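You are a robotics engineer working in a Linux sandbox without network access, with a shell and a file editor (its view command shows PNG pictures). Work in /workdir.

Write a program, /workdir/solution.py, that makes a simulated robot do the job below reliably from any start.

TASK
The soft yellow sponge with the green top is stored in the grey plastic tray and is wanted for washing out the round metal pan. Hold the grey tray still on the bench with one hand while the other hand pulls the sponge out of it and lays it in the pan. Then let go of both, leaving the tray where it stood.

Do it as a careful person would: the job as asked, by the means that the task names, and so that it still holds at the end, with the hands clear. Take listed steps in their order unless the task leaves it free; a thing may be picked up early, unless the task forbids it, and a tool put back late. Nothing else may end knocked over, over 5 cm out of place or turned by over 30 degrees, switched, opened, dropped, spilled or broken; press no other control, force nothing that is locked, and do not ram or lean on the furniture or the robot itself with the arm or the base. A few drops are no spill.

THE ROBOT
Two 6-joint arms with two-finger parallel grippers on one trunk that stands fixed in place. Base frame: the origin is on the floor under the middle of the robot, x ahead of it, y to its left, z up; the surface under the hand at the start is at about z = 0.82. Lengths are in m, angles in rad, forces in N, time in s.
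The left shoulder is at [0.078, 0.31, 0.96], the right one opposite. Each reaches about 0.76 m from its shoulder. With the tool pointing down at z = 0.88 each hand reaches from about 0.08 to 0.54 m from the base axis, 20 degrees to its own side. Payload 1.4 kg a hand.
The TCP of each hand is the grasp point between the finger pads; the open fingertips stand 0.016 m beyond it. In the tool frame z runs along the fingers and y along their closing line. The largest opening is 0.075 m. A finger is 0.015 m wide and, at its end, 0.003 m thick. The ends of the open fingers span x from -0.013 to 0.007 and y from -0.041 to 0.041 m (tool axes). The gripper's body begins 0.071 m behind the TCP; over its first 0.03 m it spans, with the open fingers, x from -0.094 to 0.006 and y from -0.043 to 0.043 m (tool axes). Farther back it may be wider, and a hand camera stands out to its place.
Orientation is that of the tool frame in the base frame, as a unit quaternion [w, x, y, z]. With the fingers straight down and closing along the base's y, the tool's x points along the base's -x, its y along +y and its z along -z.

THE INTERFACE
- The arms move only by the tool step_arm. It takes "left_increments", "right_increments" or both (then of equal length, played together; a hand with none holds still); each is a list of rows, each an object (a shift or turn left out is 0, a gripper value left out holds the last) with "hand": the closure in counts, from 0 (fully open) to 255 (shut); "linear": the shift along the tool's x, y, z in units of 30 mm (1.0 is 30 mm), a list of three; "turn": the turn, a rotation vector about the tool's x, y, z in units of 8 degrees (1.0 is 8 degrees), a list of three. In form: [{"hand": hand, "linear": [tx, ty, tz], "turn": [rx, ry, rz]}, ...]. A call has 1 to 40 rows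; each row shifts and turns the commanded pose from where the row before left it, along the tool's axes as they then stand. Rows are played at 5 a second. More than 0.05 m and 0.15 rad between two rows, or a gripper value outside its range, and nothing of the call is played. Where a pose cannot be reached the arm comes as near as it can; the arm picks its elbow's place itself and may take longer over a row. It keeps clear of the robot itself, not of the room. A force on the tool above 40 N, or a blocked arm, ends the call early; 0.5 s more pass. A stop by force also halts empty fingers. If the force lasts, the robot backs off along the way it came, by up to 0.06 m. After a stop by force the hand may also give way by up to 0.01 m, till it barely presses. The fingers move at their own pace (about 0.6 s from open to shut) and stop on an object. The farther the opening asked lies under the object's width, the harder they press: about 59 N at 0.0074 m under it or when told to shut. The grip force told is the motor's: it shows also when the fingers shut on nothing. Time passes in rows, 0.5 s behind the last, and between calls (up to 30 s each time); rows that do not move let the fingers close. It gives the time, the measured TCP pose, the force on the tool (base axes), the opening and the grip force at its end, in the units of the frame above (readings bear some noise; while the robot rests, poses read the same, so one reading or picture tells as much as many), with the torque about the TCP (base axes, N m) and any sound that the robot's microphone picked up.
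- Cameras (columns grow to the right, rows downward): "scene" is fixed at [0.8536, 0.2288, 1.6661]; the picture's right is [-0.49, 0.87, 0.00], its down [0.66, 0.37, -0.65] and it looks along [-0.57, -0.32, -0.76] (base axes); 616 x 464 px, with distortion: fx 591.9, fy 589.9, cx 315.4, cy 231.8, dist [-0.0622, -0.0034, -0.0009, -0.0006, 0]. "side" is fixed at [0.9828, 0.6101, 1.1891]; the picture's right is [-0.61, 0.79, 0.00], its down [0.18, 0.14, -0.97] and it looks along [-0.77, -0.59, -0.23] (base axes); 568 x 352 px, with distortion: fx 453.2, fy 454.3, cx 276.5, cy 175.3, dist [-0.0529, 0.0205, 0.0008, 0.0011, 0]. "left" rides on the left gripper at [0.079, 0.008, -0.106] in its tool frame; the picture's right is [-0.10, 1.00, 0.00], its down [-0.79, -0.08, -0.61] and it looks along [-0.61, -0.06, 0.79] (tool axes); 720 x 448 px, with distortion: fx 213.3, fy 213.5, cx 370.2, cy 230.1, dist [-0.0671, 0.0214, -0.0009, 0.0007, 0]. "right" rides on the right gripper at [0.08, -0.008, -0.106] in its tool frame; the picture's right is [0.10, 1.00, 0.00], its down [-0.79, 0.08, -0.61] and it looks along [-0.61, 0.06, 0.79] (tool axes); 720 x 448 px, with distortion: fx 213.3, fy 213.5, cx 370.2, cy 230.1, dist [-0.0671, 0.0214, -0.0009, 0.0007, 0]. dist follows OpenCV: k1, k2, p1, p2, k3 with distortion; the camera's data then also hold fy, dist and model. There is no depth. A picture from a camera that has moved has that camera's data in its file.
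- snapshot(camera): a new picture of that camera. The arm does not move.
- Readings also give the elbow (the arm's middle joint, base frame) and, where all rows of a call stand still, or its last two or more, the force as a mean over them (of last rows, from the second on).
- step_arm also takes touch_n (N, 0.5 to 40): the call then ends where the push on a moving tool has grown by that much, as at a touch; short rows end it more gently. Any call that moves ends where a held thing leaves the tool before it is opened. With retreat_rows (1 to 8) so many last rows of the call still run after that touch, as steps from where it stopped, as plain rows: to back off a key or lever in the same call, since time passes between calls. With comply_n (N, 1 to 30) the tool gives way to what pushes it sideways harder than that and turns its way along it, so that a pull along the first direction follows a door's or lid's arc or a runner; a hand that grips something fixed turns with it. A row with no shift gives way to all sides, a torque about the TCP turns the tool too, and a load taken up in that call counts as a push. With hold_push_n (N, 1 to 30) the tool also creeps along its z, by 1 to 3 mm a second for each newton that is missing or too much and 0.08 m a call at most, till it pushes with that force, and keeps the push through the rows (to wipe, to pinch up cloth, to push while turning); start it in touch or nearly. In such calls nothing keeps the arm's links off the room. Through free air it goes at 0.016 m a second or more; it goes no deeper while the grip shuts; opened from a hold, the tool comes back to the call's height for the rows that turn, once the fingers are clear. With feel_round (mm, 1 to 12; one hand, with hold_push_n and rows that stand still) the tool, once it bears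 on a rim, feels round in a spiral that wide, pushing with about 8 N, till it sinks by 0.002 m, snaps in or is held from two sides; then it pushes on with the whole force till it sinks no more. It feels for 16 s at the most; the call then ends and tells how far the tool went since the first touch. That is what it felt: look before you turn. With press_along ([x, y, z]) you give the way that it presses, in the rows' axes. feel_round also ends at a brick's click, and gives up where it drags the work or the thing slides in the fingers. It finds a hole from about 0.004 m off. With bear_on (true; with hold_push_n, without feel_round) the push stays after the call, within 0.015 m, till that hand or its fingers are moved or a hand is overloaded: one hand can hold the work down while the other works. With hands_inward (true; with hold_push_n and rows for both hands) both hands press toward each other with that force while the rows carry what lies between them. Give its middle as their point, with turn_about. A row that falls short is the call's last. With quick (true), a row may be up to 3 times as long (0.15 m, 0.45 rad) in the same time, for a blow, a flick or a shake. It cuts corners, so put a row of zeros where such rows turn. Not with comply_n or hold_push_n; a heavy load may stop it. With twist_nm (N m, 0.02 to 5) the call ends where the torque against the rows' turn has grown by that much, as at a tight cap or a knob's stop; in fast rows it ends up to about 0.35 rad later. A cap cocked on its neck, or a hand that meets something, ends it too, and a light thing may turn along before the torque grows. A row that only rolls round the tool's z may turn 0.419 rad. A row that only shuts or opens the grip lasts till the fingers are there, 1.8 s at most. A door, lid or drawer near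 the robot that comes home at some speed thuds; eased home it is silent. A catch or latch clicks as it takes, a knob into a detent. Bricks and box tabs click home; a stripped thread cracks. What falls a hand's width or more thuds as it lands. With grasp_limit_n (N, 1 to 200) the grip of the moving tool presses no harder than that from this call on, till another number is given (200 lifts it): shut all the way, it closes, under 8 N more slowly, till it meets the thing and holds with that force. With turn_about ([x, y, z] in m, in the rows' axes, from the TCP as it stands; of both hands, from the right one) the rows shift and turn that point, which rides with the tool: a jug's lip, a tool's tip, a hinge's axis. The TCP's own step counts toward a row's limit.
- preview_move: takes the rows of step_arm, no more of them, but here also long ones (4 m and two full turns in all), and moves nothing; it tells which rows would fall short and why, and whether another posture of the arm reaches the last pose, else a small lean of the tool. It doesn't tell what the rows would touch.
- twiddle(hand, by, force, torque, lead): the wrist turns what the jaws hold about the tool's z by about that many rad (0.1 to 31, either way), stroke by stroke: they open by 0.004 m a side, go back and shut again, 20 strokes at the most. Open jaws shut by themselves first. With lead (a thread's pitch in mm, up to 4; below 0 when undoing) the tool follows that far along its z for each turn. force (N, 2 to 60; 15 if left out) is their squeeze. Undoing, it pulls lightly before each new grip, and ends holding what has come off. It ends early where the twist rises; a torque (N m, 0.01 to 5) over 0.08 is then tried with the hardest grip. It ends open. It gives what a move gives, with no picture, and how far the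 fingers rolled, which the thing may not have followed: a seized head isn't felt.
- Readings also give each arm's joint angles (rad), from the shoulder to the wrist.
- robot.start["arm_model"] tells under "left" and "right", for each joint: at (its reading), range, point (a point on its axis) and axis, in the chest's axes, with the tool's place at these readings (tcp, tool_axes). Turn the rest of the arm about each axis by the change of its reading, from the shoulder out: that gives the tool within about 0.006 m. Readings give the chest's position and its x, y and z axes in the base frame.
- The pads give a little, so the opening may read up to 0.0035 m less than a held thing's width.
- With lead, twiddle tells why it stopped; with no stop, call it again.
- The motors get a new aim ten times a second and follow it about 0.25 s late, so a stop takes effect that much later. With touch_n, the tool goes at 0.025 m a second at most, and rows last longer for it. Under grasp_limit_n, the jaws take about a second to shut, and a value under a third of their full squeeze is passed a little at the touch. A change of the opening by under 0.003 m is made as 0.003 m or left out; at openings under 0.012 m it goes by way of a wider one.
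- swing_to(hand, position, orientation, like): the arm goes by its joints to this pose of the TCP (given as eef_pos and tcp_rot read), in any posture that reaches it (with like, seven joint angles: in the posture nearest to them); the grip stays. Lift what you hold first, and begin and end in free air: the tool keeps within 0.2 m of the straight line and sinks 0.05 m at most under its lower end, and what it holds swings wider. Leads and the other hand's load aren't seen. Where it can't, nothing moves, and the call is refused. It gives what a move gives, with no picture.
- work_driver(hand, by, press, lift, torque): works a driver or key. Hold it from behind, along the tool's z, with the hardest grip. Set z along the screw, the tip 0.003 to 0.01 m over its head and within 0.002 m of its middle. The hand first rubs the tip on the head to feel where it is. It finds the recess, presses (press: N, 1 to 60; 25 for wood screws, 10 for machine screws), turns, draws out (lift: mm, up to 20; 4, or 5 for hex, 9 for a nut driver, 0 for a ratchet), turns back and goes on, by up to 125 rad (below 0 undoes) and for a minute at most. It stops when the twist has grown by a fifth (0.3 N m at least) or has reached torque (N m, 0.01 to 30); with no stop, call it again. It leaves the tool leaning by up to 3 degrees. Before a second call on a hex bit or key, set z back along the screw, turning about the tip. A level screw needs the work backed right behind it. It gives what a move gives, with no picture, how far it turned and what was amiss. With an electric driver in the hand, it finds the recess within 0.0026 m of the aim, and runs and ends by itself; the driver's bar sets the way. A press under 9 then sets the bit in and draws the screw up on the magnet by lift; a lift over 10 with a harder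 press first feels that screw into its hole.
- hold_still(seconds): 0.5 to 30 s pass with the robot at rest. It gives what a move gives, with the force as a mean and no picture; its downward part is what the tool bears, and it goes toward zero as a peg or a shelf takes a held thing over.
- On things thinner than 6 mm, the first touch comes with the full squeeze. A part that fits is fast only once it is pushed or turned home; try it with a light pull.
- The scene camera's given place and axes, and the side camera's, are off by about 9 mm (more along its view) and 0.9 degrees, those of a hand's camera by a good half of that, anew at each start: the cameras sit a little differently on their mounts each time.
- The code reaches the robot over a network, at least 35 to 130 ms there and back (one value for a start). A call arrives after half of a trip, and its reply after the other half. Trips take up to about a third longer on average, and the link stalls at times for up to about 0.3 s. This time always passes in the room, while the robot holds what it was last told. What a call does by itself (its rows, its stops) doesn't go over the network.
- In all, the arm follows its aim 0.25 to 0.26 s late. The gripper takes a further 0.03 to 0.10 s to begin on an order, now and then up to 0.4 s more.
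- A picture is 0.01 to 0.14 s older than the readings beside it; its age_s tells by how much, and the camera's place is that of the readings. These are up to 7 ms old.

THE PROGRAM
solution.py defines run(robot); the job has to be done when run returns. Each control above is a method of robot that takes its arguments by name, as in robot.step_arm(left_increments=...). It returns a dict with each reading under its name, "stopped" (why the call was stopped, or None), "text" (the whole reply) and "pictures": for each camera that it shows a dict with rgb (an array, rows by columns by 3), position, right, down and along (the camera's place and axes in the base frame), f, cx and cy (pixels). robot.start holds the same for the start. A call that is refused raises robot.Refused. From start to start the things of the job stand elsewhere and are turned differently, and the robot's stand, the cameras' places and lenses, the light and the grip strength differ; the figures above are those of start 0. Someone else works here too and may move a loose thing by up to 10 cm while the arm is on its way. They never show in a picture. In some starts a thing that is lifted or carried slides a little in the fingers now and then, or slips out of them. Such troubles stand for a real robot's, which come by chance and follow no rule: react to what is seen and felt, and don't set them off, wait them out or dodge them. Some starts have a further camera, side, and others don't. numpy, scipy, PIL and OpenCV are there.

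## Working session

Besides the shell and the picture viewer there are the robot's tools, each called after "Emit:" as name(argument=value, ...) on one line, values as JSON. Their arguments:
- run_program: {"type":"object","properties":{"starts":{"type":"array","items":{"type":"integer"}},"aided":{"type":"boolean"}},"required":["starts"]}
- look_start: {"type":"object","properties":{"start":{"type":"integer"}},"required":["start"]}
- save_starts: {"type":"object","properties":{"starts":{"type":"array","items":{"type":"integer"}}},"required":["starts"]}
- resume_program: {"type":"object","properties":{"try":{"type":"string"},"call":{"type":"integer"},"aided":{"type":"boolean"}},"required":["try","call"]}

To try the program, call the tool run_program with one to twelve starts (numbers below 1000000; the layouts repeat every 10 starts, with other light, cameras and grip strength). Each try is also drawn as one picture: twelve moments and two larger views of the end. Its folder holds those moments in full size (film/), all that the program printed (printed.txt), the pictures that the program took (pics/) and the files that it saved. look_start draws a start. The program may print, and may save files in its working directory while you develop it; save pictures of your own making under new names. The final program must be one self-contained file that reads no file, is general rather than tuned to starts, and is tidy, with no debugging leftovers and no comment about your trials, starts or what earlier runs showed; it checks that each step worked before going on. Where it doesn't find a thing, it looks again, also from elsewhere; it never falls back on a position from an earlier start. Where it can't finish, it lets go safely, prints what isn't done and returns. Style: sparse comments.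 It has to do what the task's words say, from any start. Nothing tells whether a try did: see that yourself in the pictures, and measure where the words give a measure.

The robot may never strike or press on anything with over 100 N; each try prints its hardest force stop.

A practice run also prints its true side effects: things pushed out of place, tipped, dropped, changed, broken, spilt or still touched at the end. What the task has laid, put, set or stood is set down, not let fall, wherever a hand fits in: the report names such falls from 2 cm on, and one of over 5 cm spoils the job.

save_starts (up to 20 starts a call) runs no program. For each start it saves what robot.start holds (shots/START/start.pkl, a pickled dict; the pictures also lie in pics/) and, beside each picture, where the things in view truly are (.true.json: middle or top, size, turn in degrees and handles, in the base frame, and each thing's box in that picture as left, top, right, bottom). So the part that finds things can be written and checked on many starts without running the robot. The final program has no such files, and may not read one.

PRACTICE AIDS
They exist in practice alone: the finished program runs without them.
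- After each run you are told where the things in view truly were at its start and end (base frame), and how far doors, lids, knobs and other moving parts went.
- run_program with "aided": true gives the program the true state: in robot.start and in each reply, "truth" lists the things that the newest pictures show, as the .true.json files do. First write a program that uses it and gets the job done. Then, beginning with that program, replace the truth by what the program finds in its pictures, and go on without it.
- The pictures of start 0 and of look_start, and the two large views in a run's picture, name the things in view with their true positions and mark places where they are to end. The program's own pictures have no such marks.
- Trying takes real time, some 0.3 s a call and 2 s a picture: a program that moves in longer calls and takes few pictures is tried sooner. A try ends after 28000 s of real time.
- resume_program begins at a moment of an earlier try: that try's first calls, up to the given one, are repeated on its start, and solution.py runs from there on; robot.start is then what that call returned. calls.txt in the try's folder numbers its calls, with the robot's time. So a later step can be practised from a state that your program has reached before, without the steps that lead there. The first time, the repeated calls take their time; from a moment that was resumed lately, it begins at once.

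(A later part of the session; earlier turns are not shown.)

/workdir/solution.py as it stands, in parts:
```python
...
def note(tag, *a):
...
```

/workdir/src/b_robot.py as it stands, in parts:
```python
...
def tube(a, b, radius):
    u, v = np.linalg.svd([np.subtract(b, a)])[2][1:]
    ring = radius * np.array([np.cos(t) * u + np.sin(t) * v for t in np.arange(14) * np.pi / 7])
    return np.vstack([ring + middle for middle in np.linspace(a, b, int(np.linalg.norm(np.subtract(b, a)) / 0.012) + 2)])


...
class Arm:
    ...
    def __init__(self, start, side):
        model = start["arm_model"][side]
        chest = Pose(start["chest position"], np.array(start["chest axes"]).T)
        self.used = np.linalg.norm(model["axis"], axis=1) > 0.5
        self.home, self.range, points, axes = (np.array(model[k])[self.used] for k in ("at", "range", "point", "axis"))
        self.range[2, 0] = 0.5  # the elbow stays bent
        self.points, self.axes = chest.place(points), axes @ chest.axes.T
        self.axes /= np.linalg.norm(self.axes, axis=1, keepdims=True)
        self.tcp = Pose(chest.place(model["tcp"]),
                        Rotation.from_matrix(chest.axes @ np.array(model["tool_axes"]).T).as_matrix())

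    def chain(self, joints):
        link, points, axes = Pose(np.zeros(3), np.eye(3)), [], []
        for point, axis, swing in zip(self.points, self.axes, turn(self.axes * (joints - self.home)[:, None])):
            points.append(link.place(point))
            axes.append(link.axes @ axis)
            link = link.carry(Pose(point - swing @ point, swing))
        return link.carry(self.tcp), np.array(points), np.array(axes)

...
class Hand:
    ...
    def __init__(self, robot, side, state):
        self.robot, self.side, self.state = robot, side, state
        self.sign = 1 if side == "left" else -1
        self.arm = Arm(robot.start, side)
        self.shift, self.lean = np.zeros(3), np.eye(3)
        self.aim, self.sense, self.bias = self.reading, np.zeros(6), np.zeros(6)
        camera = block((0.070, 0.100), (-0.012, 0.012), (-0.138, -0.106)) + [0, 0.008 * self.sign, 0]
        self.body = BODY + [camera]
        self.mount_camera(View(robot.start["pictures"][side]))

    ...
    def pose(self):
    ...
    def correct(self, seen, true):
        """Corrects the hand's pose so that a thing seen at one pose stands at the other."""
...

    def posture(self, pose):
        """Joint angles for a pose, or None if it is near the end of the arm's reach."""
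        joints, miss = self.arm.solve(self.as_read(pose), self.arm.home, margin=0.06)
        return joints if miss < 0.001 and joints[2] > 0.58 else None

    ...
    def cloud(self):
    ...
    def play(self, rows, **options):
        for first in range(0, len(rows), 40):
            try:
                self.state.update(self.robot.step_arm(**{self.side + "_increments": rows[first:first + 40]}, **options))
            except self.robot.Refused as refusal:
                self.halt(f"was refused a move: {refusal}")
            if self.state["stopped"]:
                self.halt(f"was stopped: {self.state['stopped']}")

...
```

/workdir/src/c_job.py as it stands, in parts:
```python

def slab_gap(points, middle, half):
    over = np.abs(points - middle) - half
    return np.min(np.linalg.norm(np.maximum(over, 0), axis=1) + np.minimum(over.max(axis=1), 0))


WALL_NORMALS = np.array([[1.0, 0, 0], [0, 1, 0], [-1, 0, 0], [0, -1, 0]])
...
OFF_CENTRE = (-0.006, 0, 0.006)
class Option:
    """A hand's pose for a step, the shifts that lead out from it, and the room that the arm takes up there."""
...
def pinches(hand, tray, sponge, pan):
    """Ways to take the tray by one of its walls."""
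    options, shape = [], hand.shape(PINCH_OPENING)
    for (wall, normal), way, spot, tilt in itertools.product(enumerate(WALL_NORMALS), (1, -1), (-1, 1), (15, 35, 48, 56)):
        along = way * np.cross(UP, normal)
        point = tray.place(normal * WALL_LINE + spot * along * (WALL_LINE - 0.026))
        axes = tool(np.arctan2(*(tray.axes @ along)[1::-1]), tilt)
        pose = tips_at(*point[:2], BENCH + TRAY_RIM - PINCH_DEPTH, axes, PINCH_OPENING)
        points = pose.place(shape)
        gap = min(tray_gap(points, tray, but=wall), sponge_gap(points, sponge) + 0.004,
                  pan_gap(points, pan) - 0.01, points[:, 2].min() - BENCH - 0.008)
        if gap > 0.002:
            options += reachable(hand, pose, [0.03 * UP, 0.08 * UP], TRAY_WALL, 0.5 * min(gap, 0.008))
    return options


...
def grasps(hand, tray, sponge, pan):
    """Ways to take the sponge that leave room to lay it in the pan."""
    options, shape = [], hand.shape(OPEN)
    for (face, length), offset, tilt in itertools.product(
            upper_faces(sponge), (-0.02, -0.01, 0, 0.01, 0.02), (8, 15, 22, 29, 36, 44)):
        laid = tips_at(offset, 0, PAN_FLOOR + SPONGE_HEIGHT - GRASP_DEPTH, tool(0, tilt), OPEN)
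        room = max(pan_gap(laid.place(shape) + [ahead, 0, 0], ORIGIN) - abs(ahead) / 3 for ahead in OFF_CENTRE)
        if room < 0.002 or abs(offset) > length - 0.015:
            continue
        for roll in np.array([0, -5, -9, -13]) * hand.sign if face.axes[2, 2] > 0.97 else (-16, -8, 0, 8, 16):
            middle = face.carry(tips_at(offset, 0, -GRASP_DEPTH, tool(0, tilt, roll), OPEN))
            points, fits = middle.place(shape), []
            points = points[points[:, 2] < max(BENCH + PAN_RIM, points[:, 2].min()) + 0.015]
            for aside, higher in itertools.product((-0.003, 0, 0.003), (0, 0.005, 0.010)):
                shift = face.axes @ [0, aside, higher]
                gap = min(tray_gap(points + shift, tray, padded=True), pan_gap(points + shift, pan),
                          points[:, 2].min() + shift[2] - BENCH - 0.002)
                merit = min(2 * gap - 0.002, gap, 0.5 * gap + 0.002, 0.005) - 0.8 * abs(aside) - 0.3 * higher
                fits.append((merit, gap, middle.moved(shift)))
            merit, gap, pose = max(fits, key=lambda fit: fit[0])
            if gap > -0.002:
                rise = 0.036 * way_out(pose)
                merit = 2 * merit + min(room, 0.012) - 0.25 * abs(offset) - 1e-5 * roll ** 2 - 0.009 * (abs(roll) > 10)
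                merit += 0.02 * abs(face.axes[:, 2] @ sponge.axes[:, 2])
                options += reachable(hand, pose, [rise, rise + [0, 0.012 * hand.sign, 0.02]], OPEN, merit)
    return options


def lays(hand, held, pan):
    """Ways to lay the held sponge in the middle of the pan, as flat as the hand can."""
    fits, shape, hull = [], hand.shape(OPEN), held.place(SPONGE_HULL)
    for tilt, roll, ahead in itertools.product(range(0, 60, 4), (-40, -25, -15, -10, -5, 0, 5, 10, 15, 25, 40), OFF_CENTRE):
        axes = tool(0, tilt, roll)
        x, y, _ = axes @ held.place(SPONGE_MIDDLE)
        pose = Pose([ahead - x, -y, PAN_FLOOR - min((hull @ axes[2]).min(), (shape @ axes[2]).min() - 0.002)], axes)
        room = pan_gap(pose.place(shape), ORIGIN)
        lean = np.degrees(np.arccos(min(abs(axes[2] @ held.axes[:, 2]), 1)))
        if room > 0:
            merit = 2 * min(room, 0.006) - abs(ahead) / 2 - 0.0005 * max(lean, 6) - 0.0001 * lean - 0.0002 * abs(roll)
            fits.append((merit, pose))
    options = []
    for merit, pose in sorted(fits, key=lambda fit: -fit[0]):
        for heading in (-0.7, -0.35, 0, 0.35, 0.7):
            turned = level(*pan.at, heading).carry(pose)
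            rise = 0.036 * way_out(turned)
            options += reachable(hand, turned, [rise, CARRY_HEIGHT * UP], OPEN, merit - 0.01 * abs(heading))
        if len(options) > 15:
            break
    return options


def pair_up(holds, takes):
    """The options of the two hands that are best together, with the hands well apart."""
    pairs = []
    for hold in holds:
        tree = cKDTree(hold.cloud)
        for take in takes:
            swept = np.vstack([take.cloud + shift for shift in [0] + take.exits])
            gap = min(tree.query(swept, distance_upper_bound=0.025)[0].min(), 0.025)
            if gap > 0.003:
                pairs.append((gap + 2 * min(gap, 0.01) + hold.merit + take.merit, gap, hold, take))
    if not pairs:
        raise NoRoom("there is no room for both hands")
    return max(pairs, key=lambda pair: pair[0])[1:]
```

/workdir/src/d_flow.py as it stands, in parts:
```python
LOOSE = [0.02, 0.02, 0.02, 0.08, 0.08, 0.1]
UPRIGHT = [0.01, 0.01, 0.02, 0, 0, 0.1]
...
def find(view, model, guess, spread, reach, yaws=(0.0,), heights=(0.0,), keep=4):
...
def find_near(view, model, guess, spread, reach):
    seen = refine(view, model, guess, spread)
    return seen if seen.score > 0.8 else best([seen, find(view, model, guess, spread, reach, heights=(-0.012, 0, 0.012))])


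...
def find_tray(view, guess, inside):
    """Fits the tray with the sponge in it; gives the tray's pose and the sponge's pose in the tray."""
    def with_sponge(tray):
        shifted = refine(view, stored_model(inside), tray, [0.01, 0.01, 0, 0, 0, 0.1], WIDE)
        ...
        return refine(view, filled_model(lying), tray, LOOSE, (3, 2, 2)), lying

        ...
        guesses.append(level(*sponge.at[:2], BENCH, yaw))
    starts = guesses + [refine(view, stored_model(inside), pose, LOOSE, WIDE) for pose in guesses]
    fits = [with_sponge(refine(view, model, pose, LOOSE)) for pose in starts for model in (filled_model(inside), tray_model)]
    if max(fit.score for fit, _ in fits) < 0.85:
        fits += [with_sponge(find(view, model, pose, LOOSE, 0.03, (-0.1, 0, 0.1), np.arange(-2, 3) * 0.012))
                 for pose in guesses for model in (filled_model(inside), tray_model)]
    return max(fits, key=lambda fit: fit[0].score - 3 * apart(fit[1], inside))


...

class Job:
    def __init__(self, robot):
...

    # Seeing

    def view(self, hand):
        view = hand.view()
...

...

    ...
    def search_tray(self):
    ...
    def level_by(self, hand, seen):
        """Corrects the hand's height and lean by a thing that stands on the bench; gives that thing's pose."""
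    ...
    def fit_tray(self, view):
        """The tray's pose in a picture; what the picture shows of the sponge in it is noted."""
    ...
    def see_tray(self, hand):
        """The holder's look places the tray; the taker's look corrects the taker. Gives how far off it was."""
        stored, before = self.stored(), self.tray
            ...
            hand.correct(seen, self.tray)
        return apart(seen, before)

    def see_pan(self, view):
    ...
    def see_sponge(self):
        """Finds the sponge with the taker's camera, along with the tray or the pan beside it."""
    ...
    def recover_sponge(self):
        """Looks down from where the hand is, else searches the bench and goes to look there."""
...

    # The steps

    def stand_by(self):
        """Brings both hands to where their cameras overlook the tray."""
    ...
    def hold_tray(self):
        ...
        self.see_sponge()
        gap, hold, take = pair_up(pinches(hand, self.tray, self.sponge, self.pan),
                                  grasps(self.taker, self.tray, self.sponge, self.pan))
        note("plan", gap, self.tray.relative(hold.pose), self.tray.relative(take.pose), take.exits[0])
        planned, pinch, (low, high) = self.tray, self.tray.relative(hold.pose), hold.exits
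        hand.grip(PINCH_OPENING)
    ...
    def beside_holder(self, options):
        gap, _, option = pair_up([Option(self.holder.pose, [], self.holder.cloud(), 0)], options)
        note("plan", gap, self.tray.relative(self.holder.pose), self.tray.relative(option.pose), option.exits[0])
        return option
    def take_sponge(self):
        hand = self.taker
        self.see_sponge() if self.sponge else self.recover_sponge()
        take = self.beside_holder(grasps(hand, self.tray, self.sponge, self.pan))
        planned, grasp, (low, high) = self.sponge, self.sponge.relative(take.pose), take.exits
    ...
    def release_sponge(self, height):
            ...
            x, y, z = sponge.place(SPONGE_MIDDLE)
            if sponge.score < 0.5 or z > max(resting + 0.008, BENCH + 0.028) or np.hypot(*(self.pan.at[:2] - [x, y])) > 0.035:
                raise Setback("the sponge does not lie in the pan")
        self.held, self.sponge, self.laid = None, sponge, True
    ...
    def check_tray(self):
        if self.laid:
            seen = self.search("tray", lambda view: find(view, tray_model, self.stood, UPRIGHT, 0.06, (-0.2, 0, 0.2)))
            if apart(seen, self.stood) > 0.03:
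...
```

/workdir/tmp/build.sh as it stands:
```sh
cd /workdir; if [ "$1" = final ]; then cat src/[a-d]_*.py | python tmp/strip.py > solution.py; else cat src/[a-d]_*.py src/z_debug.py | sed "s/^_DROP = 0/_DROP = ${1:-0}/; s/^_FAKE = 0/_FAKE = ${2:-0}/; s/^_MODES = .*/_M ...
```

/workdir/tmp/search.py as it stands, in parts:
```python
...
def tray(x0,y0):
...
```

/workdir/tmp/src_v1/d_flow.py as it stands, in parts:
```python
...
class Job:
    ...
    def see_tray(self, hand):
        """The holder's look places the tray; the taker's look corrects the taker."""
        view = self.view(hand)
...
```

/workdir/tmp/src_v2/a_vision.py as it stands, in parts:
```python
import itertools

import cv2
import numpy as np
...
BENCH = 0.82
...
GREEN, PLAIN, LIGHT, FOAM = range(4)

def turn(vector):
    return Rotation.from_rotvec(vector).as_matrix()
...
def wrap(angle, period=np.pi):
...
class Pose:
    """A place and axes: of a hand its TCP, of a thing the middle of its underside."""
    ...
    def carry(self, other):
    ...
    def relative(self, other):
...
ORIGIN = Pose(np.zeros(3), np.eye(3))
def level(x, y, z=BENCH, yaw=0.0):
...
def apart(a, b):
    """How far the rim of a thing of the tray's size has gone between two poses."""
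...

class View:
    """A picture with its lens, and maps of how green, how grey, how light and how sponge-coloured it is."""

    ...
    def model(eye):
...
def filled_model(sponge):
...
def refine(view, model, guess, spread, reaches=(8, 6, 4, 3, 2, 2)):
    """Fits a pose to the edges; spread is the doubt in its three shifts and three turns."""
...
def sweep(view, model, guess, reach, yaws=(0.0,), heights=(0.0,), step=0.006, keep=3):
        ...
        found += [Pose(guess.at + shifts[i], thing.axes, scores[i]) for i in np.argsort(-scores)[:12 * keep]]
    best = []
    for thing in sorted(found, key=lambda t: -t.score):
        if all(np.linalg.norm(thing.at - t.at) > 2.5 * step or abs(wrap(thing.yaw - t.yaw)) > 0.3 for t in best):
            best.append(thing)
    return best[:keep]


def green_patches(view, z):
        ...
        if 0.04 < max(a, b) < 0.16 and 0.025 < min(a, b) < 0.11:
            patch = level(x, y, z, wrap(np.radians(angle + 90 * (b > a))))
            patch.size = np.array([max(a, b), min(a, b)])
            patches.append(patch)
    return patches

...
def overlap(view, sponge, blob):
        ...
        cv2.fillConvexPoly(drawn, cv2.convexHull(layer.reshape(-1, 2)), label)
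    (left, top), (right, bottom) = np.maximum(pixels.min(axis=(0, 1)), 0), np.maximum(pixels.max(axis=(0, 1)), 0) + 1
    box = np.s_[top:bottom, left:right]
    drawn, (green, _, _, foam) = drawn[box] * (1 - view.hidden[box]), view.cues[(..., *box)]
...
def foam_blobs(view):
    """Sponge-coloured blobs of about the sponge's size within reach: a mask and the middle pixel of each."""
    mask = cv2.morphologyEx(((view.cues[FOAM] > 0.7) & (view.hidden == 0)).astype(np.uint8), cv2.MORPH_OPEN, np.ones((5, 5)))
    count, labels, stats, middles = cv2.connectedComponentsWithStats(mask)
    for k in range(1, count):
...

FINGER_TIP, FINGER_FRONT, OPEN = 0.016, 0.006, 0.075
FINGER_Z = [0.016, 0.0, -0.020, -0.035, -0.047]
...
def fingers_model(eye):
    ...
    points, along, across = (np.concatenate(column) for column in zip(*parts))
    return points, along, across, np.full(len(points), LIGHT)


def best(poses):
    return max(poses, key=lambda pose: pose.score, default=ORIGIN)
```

```bash
cd /workdir; cat > tmp/strip.py <<'EOF'
import sys,re
sys.stdout.write(''.join(l for l in sys.stdin if not re.match(r'\s*note\(',l)))
EOF
python - <<'EOF'
def edit(p,*pairs):
    s=open(p).read()
    for a,b in pairs:
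        assert s.count(a)==1,(p,a,s.count(a))
        s=s.replace(a,b)
    open(p,'w').write(s)

edit('src/a_vision.py',
("import itertools\n\nimport cv2",'''"""Holds the tray by a wall with one hand while the other takes the sponge out and lays it in the pan.

Things are found by fitting models of their edges to the pictures. A hand's readings are corrected by what
its own camera sees, and the poses of both hands are planned together, as there is little room over the tray.
"""
import itertools

import cv2'''),
('''        return seen''','''        return seen''') if 0 else ("def turn(vector):","# Geometry\n\ndef turn(vector):"),
("class View:\n","# Vision\n\nclass View:\n"),
('''    (left, top), (right, bottom) = np.maximum(pixels.min(axis=(0, 1)), 0), np.maximum(pixels.max(axis=(0, 1)), 0) + 1
''','''    left, top = np.maximum(pixels.min(axis=(0, 1)), 0)
    right, bottom = np.maximum(pixels.max(axis=(0, 1)), 0) + 1
'''),
('''    mask = cv2.morphologyEx(((view.cues[FOAM] > 0.7) & (view.hidden == 0)).astype(np.uint8), cv2.MORPH_OPEN, np.ones((5, 5)))
''','''    mask = ((view.cues[FOAM] > 0.7) & (view.hidden == 0)).astype(np.uint8)
    mask = cv2.morphologyEx(mask, cv2.MORPH_OPEN, np.ones((5, 5)))
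'''),
('''    best = []
    for thing in sorted(found, key=lambda t: -t.score):
        if all(np.linalg.norm(thing.at - t.at) > 2.5 * step or abs(wrap(thing.yaw - t.yaw)) > 0.3 for t in best):
            best.append(thing)
    return best[:keep]
''','''    kept = []
    for thing in sorted(found, key=lambda t: -t.score):
        if all(np.linalg.norm(thing.at - t.at) > 2.5 * step or abs(wrap(thing.yaw - t.yaw)) > 0.3 for t in kept):
            kept.append(thing)
    return kept[:keep]


def best(poses):
    return max(poses, key=lambda pose: pose.score, default=ORIGIN)
'''),
('''    return points, along, across, np.full(len(points), LIGHT)


def best(poses):
    return max(poses, key=lambda pose: pose.score, default=ORIGIN)
''','''    return points, along, across, np.full(len(points), LIGHT)
'''),
('''            patch = level(x, y, z, wrap(np.radians(angle + 90 * (b > a))))
            patch.size = np.array([max(a, b), min(a, b)])
            patches.append(patch)
''','''            patches.append(level(x, y, z, wrap(np.radians(angle + 90 * (b > a)))))
'''),
)

# move the finders from the flow to the vision part
d=open('src/d_flow.py').read();a=open('src/a_vision.py').read()
i=d.index('class Job:');finders,d=d[:i],"\n\n# The job\n\n"+d[i:]
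j=a.index('FINGER_TIP, FINGER_FRONT, OPEN =');a,fingers=a[:j].rstrip('\n')+'\n'+finders.rstrip('\n')+'\n',a[j:]
open('src/a_vision.py','w').write(a);open('src/d_flow.py','w').write(d)
b=open('src/b_robot.py').read();open('src/b_robot.py','w').write("\n\n# The robot\n\n"+fingers+b)

edit('src/b_robot.py',
('''    return np.vstack([ring + middle for middle in np.linspace(a, b, int(np.linalg.norm(np.subtract(b, a)) / 0.012) + 2)])
''','''    count = int(np.linalg.norm(np.subtract(b, a)) / 0.012) + 2
    return np.vstack([ring + middle for middle in np.linspace(a, b, count)])
'''),
('''        self.home, self.range, points, axes = (np.array(model[k])[self.used] for k in ("at", "range", "point", "axis"))
''','''        self.home, self.range, points, axes = (np.array(model[key])[self.used]
                                               for key in ("at", "range", "point", "axis"))
'''),
("link, points, axes = Pose(np.zeros(3), np.eye(3)), [], []","link, points, axes = ORIGIN, [], []"),
('''            try:
                self.state.update(self.robot.step_arm(**{self.side + "_increments": rows[first:first + 40]}, **options))
''','''            options[self.side + "_increments"] = rows[first:first + 40]
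            try:
                self.state.update(self.robot.step_arm(**options))
'''),
)
edit('src/c_job.py',
("def slab_gap(","# Planning\n\ndef slab_gap("),
('''    for (wall, normal), way, spot, tilt in itertools.product(enumerate(WALL_NORMALS), (1, -1), (-1, 1), (15, 35, 48, 56)):
''','''    for (wall, normal), way, spot, tilt in itertools.product(
            enumerate(WALL_NORMALS), (1, -1), (-1, 1), (15, 35, 48, 56)):
'''),
('''    for tilt, roll, ahead in itertools.product(range(0, 60, 4), (-40, -25, -15, -10, -5, 0, 5, 10, 15, 25, 40), OFF_CENTRE):
''','''    for tilt, roll, ahead in itertools.product(
            range(0, 60, 4), (-40, -25, -15, -10, -5, 0, 5, 10, 15, 25, 40), OFF_CENTRE):
'''),
('''                merit = 2 * merit + min(room, 0.012) - 0.25 * abs(offset) - 1e-5 * roll ** 2 - 0.009 * (abs(roll) > 10)
                merit += 0.02 * abs(face.axes[:, 2] @ sponge.axes[:, 2])
''','''                merit = 2 * merit + min(room, 0.012) + 0.02 * abs(face.axes[:, 2] @ sponge.axes[:, 2])
                merit -= 0.25 * abs(offset) + 1e-5 * roll ** 2 + 0.009 * (abs(roll) > 10)
'''),
("hold.merit + take.merit, gap, hold, take))","hold.merit + take.merit, hold, take))"),
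)
edit('src/a_vision.py',
('''    return seen if seen.score > 0.8 else best([seen, find(view, model, guess, spread, reach, heights=(-0.012, 0, 0.012))])
''','''    if seen.score > 0.8:
        return seen
    return best([seen, find(view, model, guess, spread, reach, heights=(-0.012, 0, 0.012))])
'''),
('''    fits = [with_sponge(refine(view, model, pose, LOOSE)) for pose in starts for model in (filled_model(inside), tray_model)]
''','''    models = (filled_model(inside), tray_model)
    fits = [with_sponge(refine(view, model, pose, LOOSE)) for pose in seeds for model in models]
'''),
("    starts = guesses + [","    seeds = guesses + ["),
("for pose in guesses for model in (filled_model(inside), tray_model)]","for pose in guesses for model in models]"),
)
edit('src/d_flow.py',
("    # Seeing\n\n",""),("    # The steps\n\n",""),
(" corrects the taker. Gives how far off it was.\"\"\""," corrects the taker.\"\"\""),
("        return apart(seen, before)\n",""),
('''        gap, hold, take = pair_up(pinches(hand, self.tray, self.sponge, self.pan),
                                  grasps(self.taker, self.tray, self.sponge, self.pan))
        note("plan", gap, self.tray.relative(hold.pose), self.tray.relative(take.pose), take.exits[0])
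''','''        hold, _ = pair_up(pinches(hand, self.tray, self.sponge, self.pan),
                          grasps(self.taker, self.tray, self.sponge, self.pan))
        note("plan", 0, self.tray.relative(hold.pose), self.tray.relative(_.pose), _.exits[0])
'''),
('''        gap, _, option = pair_up([Option(self.holder.pose, [], self.holder.cloud(), 0)], options)
        note("plan", gap,''','''        _, option = pair_up([Option(self.holder.pose, [], self.holder.cloud(), 0)], options)
        note("plan", 0,'''),
('''        self.see_sponge() if self.sponge else self.recover_sponge()
''','''        if self.sponge:
            self.see_sponge()
        else:
            self.recover_sponge()
'''),
('''            if sponge.score < 0.5 or z > max(resting + 0.008, BENCH + 0.028) or np.hypot(*(self.pan.at[:2] - [x, y])) > 0.035:
''','''            off_centre = np.linalg.norm(self.pan.at[:2] - [x, y])
            if sponge.score < 0.5 or z > max(resting + 0.008, BENCH + 0.028) or off_centre > 0.035:
'''),
("self.stood, UPRIGHT, 0.06, (-0.2, 0, 0.2))","self.stood, UPRIGHT, 0.12, (-0.2, 0, 0.2))"),
)
EOF
sh tmp/build.sh final; awk 'length>120{print FILENAME": "FNR": "length}' solution.py; python -m pyflakes solution.py 2>&1 | head; python - <<'EOF'
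import ast,re
s=open('/workdir/solution.py').read()
names=set()
for n in ast.walk(ast.parse(s)):
    if isinstance(n,(ast.FunctionDef,ast.ClassDef)):names.add(n.name)
    if isinstance(n,ast.Name) and isinstance(n.ctx,ast.Store):names.add(n.id)
    if isinstance(n,ast.Attribute) and isinstance(n.ctx,ast.Store):names.add(n.attr)
print([n for n in names if len(re.findall(r'\b'+n+r'\b',s))<2])
EOF
sed -n '/^# The job/,$p' solution.py
```

```text
1177 solution.py
python3.13: No module named pyflakes
['run']
# The job

class Job:
    def __init__(self, robot):
        self.robot, self.state = robot, dict(robot.start)
        self.hands = [Hand(robot, side, self.state) for side in ("left", "right")]
        self.holder, self.taker = self.hands
        self.tray = self.stood = self.pan = self.sponge = None
        self.held = self.taken_at = None
        self.holding = self.laid = False

    def view(self, hand):
        view = hand.view()
        self.hands[hand is self.hands[0]].hide_in(view, own=False)
        return view

    def scene(self):
        return View(self.robot.snapshot(camera="scene")["pictures"]["scene"])

    def search(self, name, finder):
        """Looks over the whole bench, from one place after another, till the finder sees its thing."""
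        def views():
            yield self.scene()
            for hand in [self.taker] if self.holding else [self.taker, self.holder]:
                for aside in (0.15, 0.35):
                    hand.rise(0.14)
                    hand.move(Pose([0.33, aside * hand.sign, BENCH + 0.2], tool(0, 18)))
                    yield self.view(hand)
                yield self.scene()

        for view in views():
            seen = finder(view)
            if seen.score > 0.6:
                return on_bench(view, seen)
        raise Setback(f"the {name} is not to be seen")

    def search_tray(self):
        def finder(view):
            sponge = find_stored(view, UPRIGHT)
            fits = [find(view, tray_model, sponge, UPRIGHT, 0.03, np.arange(-3, 4) * 0.1)] if sponge.score > 0.5 else []
            if best(fits).score < 0.6 and self.tray:
                fits.append(find(view, tray_model, self.tray, UPRIGHT, 0.12, np.arange(-3, 4) * 0.15))
            return best(fits)

        tray = self.search("tray", finder)
        if not self.tray or self.stored():
            self.sponge = tray.moved(TRAY_FLOOR * UP)
        self.tray = self.stood = tray

    def search_pan(self):
        self.pan = self.search("pan", lambda view: find(view, pan_model, level(0.4, 0), UPRIGHT, 0.5, keep=5))

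    def stored(self):
        """Whether the sponge was last seen lying in the tray, green side up."""
        return bool(self.sponge and self.sponge.axes[2, 2] > 0.98
                    and np.all(np.abs(self.tray.local(self.sponge.at)) < [0.035, 0.03, 0.015]))

    def level_by(self, hand, seen):
        """Corrects the hand's height and lean by a thing that stands on the bench; gives that thing's pose."""
        upright = turn(turn_between(seen.axes, level(0, 0, 0, seen.yaw).axes))
        x, y, _ = hand.pose.at + upright @ (seen.at - hand.pose.at)
        true = level(x, y, BENCH, seen.yaw)
        hand.correct(seen, true)
        return true

    def fit_tray(self, view):
        """The tray's pose in a picture; what the picture shows of the sponge in it is noted."""
        if self.stored():
            seen, inside = find_tray(view, self.tray, self.tray.relative(self.sponge))
            if seen.score > 0.6 and greenness(view, seen.carry(inside)) > 0.5:
                self.sponge = self.tray.carry(inside)
                return seen
            self.sponge = None
        seen = find_near(view, tray_model, self.tray, LOOSE, 0.03)
        return seen

    def see_tray(self, hand):
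        """The holder's look places the tray; the taker's look corrects the taker."""
        stored, before = self.stored(), self.tray
        seen = self.fit_tray(self.view(hand))
        if seen.score < 0.6:
            self.sponge = before.moved(TRAY_FLOOR * UP) if stored else self.sponge
            raise Setback("the tray is not in view")
        if hand is self.holder:
            self.tray = self.level_by(hand, seen)
            if stored and self.sponge:
                self.sponge = self.tray.carry(before.relative(self.sponge))
        else:
            hand.correct(seen, self.tray)

    def see_pan(self, view):
        seen = find_near(view, pan_model, self.pan, [0.02, 0.02, 0.01, 0.03, 0.03, 0], 0.13)
        if seen.score > 0.55:
            self.pan = self.level_by(self.taker, seen)
            self.taker.register(view)
        return seen.score > 0.55

    def see_sponge(self):
        """Finds the sponge with the taker's camera, along with the tray or the pan beside it."""
        hand = self.taker
        view = self.view(hand)
        if not self.stored():
            self.see_pan(view)
        tray = self.fit_tray(view)
        if tray.score > 0.6 and np.linalg.norm((hand.pose.at - self.tray.at)[:2]) < 0.2:
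            pan = hand.pose.relative(self.pan)
            hand.correct(tray, self.tray)
            hand.register(view)
            if not self.stored():
                self.pan = level(*hand.pose.carry(pan).at[:2])
        if not self.stored():
            seen = find_tumbled(view, self.sponge)
            self.sponge = seen if seen.score > 0.55 else None
        if not self.sponge:
            raise Setback("the sponge is not in view")

    def see_held(self):
        """Checks that the sponge is in the fingers and finds how it sits there; gives the picture without it."""
        hand = self.taker
        if hand.opening < 0.012:
            raise Setback("the sponge is not in the fingers")
        view, guess = self.view(hand), hand.pose.carry(self.held)
        model = ends_model if guess.axes[2, 2] > 0.7 else tumbled_model
        seen = refine(view, model, guess, [0.008, 0.003, 0.005, 0.05, 0.12, 0.05])
        if seen.score < 0.7:
            seen = best([seen, refine(view, model, guess, [0.015, 0.005, 0.015, 0.1, 0.3, 0.1], WIDE)])
        if seen.score > 0.5:
            self.held = hand.pose.relative(seen)
        view.hide(hand.pose.carry(self.held).place(SPONGE_HULL))
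        return view

    def recover_sponge(self):
        """Looks down from where the hand is, else searches the bench and goes to look there."""
        hand, place = self.taker, self.taker.pose.at
        for last in (False, True):
            y = hand.sign * max(hand.sign * place[1], hand.sign * self.tray.at[1] + 0.11)
            hand.move(Pose([min(place[0] - 0.02, 0.4), y, BENCH + 0.15], tool(0, 20)))
            try:
                return self.see_sponge()
            except Setback:
                if last:
                    raise
                place = self.search("sponge", find_tumbled).at

    def stand_by(self):
        """Brings both hands to where their cameras overlook the tray."""
        goals = {hand: Pose(self.tray.at + [-0.04, 0.12 * hand.sign, 0.16], tool(0, 30)) for hand in self.hands}
        for hand in sorted(goals, key=lambda hand: hand.sign * (hand.pose.at[1] - goals[hand].at[1])):
            hand.move(goals[hand], pace=0.03)

    def pinched(self):
        return 0.002 < self.holder.opening < 0.006 and self.holder.squeeze > 3

    def hold_tray(self):
        self.search_tray()
        self.search_pan()
        self.holder, self.taker = self.hands[::1 if self.pan.at[1] < self.tray.at[1] + 0.05 else -1]
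        hand = self.holder
        self.stand_by()
        self.see_tray(hand)
        if not self.sponge:
            self.recover_sponge()
        self.stand_by()
        self.see_sponge()
        hold, _ = pair_up(pinches(hand, self.tray, self.sponge, self.pan),
                          grasps(self.taker, self.tray, self.sponge, self.pan))
        planned, pinch, (low, high) = self.tray, self.tray.relative(hold.pose), hold.exits
        hand.grip(PINCH_OPENING)
        for shift in (high + 0.02 * UP, high - 0.01 * UP):
            hand.move(self.tray.carry(pinch).moved(shift))
            self.see_tray(hand)
            if apart(planned, self.tray) > 0.035:
                raise Setback("the tray has moved")
        goal = self.tray.carry(pinch)
        hand.move(goal.moved(low), pace=0.012)
        if apart(self.fit_tray(self.view(self.taker)), planned) > 0.012:
            raise Setback("the tray has moved")
        hand.come_down(goal, low)
        hand.grip(0.009)
        hand.grip(0, PINCH_FORCE)
        if not self.pinched():
            raise Setback("the fingers have missed the tray's wall")
        self.holding = True

    def beside_holder(self, options):
        _, option = pair_up([Option(self.holder.pose, [], self.holder.cloud(), 0)], options)
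        return option

    def take_sponge(self):
        hand = self.taker
        if self.sponge:
            self.see_sponge()
        else:
            self.recover_sponge()
        take = self.beside_holder(grasps(hand, self.tray, self.sponge, self.pan))
        planned, grasp, (low, high) = self.sponge, self.sponge.relative(take.pose), take.exits
        for shift in (high + [0, 0.025 * hand.sign, 0.015], high):
            hand.move(self.sponge.carry(grasp).moved(shift))
            self.see_sponge()
            if apart(planned, self.sponge) > (0.012 if self.stored() else 0.035):
                raise Setback("the sponge has moved")
        goal = self.sponge.carry(grasp)
        hand.come_down(goal, low)
        if not self.pinched():
            raise Setback("the tray is no longer held")
        self.held, self.sponge, self.taken_at = hand.pose.relative(self.sponge), None, goal
        hand.grip(0, GRASP_FORCE)
        self.see_held()
        hand.move(goal.moved(low), goal.moved(high), pace=0.01)

    def lift_sponge(self):
        hand = self.taker
        missing = BENCH + CARRY_HEIGHT - hand.pose.carry(self.held).place(SPONGE_HULL)[:, 2].min()
        if missing > 0.014:
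            hand.rise(hand.pose.at[2] - BENCH + missing)

    def lay_sponge(self):
        hand, above = self.taker, CARRY_HEIGHT * UP
        self.lift_sponge()
        lay = self.beside_holder(lays(hand, self.held, self.pan))
        for _ in range(6):
            way = (lay.pose.at - hand.pose.at) * [1, 1, 0]
            far = np.linalg.norm(way) > 0.11
            hand.move(lay.pose.moved(above - far * 0.08 * way / np.linalg.norm(way)))
            if not self.see_pan(self.see_held()):
                self.search_pan()
                raise Setback("the pan has moved")
            lay = self.beside_holder(lays(hand, self.held, self.pan))
            if np.linalg.norm((lay.pose.at - hand.pose.at)[:2]) < 0.02:
                break
        else:
            raise Setback("the hand does not get over the pan")
        hand.come_down(lay.pose, above - 0.008 * UP)
        if hand.opening < 0.012:
            raise Setback("the sponge is not in the fingers")
        self.release_sponge(lay.pose.at[2] - BENCH)

    def release_sponge(self, height):
        hand = self.taker
        sponge = hand.pose.carry(self.held)
        resting = sponge.place(SPONGE_MIDDLE)[2]
        hand.grip(OPEN)
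        for rise in (0.036, 0.09):
            hand.rise(height + rise)
            view = self.view(hand)
            self.see_pan(view)
            sponge = find_tumbled(view, sponge)
            x, y, z = sponge.place(SPONGE_MIDDLE)
            off_centre = np.linalg.norm(self.pan.at[:2] - [x, y])
            if sponge.score < 0.5 or z > max(resting + 0.008, BENCH + 0.028) or off_centre > 0.035:
                raise Setback("the sponge does not lie in the pan")
        self.held, self.sponge, self.laid = None, sponge, True

    def let_go(self, hand):
        """Opens a hand and lifts it clear."""
        if hand is self.holder:
            self.holding = False
        opening = PINCH_OPENING if hand is self.holder else OPEN
        if hand.opening < opening - 0.003:
            hand.grip(opening)
        hand.rise(0.14)

    def regroup(self, trouble):
        """After a setback each hand keeps what it still has, or lets go and rises."""
        if self.held:
            self.taker.grip(0, GRASP_FORCE)
            self.held = self.held if self.taker.opening > 0.012 else None
        if not self.held:
            self.let_go(self.taker)
            if not (self.holding and self.pinched()) or isinstance(trouble, NoRoom):
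                self.let_go(self.holder)

    def advance(self):
        if not self.held:
            if not self.holding:
                self.hold_tray()
            self.take_sponge()
        self.lay_sponge()

    def put_back(self):
        """Sets a sponge that is still held down where it was taken."""
        if self.held and self.taker.opening > 0.012:
            self.lift_sponge()
            above = 0.036 * way_out(self.taken_at)
            self.taker.move(self.taken_at.moved(above + 0.03 * UP))
            self.taker.come_down(self.taken_at, above)

    def check_tray(self):
        if self.laid:
            seen = self.search("tray", lambda view: find(view, tray_model, self.stood, UPRIGHT, 0.12, (-0.2, 0, 0.2)))
            if apart(seen, self.stood) > 0.03:
                raise Setback("the tray does not stand where it stood")


def run(robot):
    job, trouble = Job(robot), None
    for _ in range(10):
        try:
            if trouble:
                job.regroup(trouble)
            job.advance()
            break
        except Setback as setback:
            trouble = setback
            print(f"Setback: {trouble}.")
    for step in (job.put_back, lambda: job.let_go(job.taker), lambda: job.let_go(job.holder), job.check_tray):
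        try:
            step()
        except Setback as setback:
            print(f"Not done: {setback}.")
    print("The sponge lies in the pan." if job.laid else "Not done: the sponge is not laid in the pan.")
```

```bash
cd /workdir; python - <<'EOF'
import glob,re,numpy as np
for d in sorted(glob.glob('runs/01[0134]_*')):
    out=[]
    for l in open(d+'/notes.txt'):
        v=re.findall(r'\[([^\]]*)\]',l)
        if ' sponge ' in l and len(v)>=6 and 'search' not in l:
            a,ra,b,rb=[np.array(x.split(),float) for x in v[-4:]]
            out.append('%.0f/%.0f'%(np.linalg.norm(a-b),np.abs(ra-rb).max()))
    print(d[5:],' '.join(out),end=' | ')
EOF
```

```text
010_start2  | 010_start3 4/3 3/2 1/0 | 010_start4 3/1 1/0 1/1 | 010_start5 3/1 3/0 0/0 | 010_start6 2/1 3/1 1/0 | 010_start7 3/1 2/1 1/1 | 011_start10 4/1 2/0 1/0 | 011_start11 5/3 6/2 1/0 | 011_start12 2/1 2/0 1/0 | 011_start14 4/1 3/1 1/0 | 011_start15 3/2 5/1 0/0 | 011_start16 3/2 4/1 0/0 | 011_start17 2/1 2/1 0/0 | 011_start18 2/1 3/1 0/0 | 011_start19 3/2 3/0 1/0 | 011_start22 2/1 2/1 1/0 | 011_start8 2/1 3/1 0/0 | 011_start9 4/2 4/3 1/1 | 013_start1031 4/2 5/1 0/0 | 013_start123450 3/1 4/0 1/0 | 013_start2742 2/3 2/2 1/0 | 013_start326 4/1 4/1 0/0 | 013_start48017 3/1 3/0 1/0 | 013_start53 5/2 4/2 0/0 1/0 | 013_start598 4/0 2/1 1/1 | 013_start70239 5/1 2/1 0/0 | 013_start764 3/1 3/1 0/1 | 013_start9185 4/2 5/1 0/0 | 014_start0 4/2 2/1 1/0 | 014_start1 3/1 4/2 1/1 | 014_start2 4/360 2/0 0/0 | 014_start3 5/3 5/2 1/0 | 014_start4 2/2 2/1 1/0 | 014_start5 3/1 4/1 1/0 | 014_start6 4/1 3/1 1/0 | 014_start7 2/2 1/2 1/0 | 014_start8 5/2 2/2 | 014_start9 4/2 4/1 0/1 | 
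```

```bash
cd /workdir; python - <<'EOF'
def edit(p,*pairs):
    s=open(p).read()
    for a,b in pairs:
        assert s.count(a)==1,(p,a,s.count(a))
        s=s.replace(a,b)
    open(p,'w').write(s)
edit('src/b_robot.py',
('''        self.shift, self.lean = np.zeros(3), np.eye(3)
        self.aim,''','''        self.forget_correction()
        self.aim,'''),
('''    def posture(self, pose):
''','''    def forget_correction(self):
        self.shift, self.lean = np.zeros(3), np.eye(3)

    def posture(self, pose):
'''),
)
edit('src/d_flow.py',
('''        seen = find_near(view, tray_model, self.tray, LOOSE, 0.03)
        note("tray", view, seen, seen)
        return seen
''','''        note("tray", view, *[find_near(view, tray_model, self.tray, LOOSE, 0.03)] * 2)
        return find_near(view, tray_model, self.tray, LOOSE, 0.03)
'''),
('''    def see_tray(self, hand):
        """The holder's look places the tray; the taker's look corrects the taker."""
        stored, before = self.stored(), self.tray
        seen = self.fit_tray(self.view(hand))
''','''    def see_tray(self):
        """Places the tray by the holder's camera."""
        stored, before = self.stored(), self.tray
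        seen = self.fit_tray(self.view(self.holder))
'''),
('''        if hand is self.holder:
            self.tray = self.level_by(hand, seen)
            if stored and self.sponge:
                self.sponge = self.tray.carry(before.relative(self.sponge))
        else:
            hand.correct(seen, self.tray)
''','''        self.tray = self.level_by(self.holder, seen)
        if stored and self.sponge:
            self.sponge = self.tray.carry(before.relative(self.sponge))
'''),
('''        self.stand_by()
        self.see_tray(hand)
''','''        self.stand_by()
        self.see_tray()
'''),
('''            self.see_tray(hand)
''','''            self.see_tray()
'''),
('''    def hold_tray(self):
        self.search_tray()
''','''    def hold_tray(self):
        for hand in self.hands:
            hand.forget_correction()
        self.search_tray()
'''),
('''"""Finds the sponge with the taker's camera, along with the tray or the pan beside it."""''',
 '''"""Finds the sponge with the taker's camera, and corrects the taker by the tray or the pan beside it."""'''),
('''class Job:
''','''class Job:
    """The holder is the hand that holds the tray, the taker the one that moves the sponge."""

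'''),
)
EOF
sh tmp/build.sh 0 2 AAAE
```

```text
1371 solution.py
```

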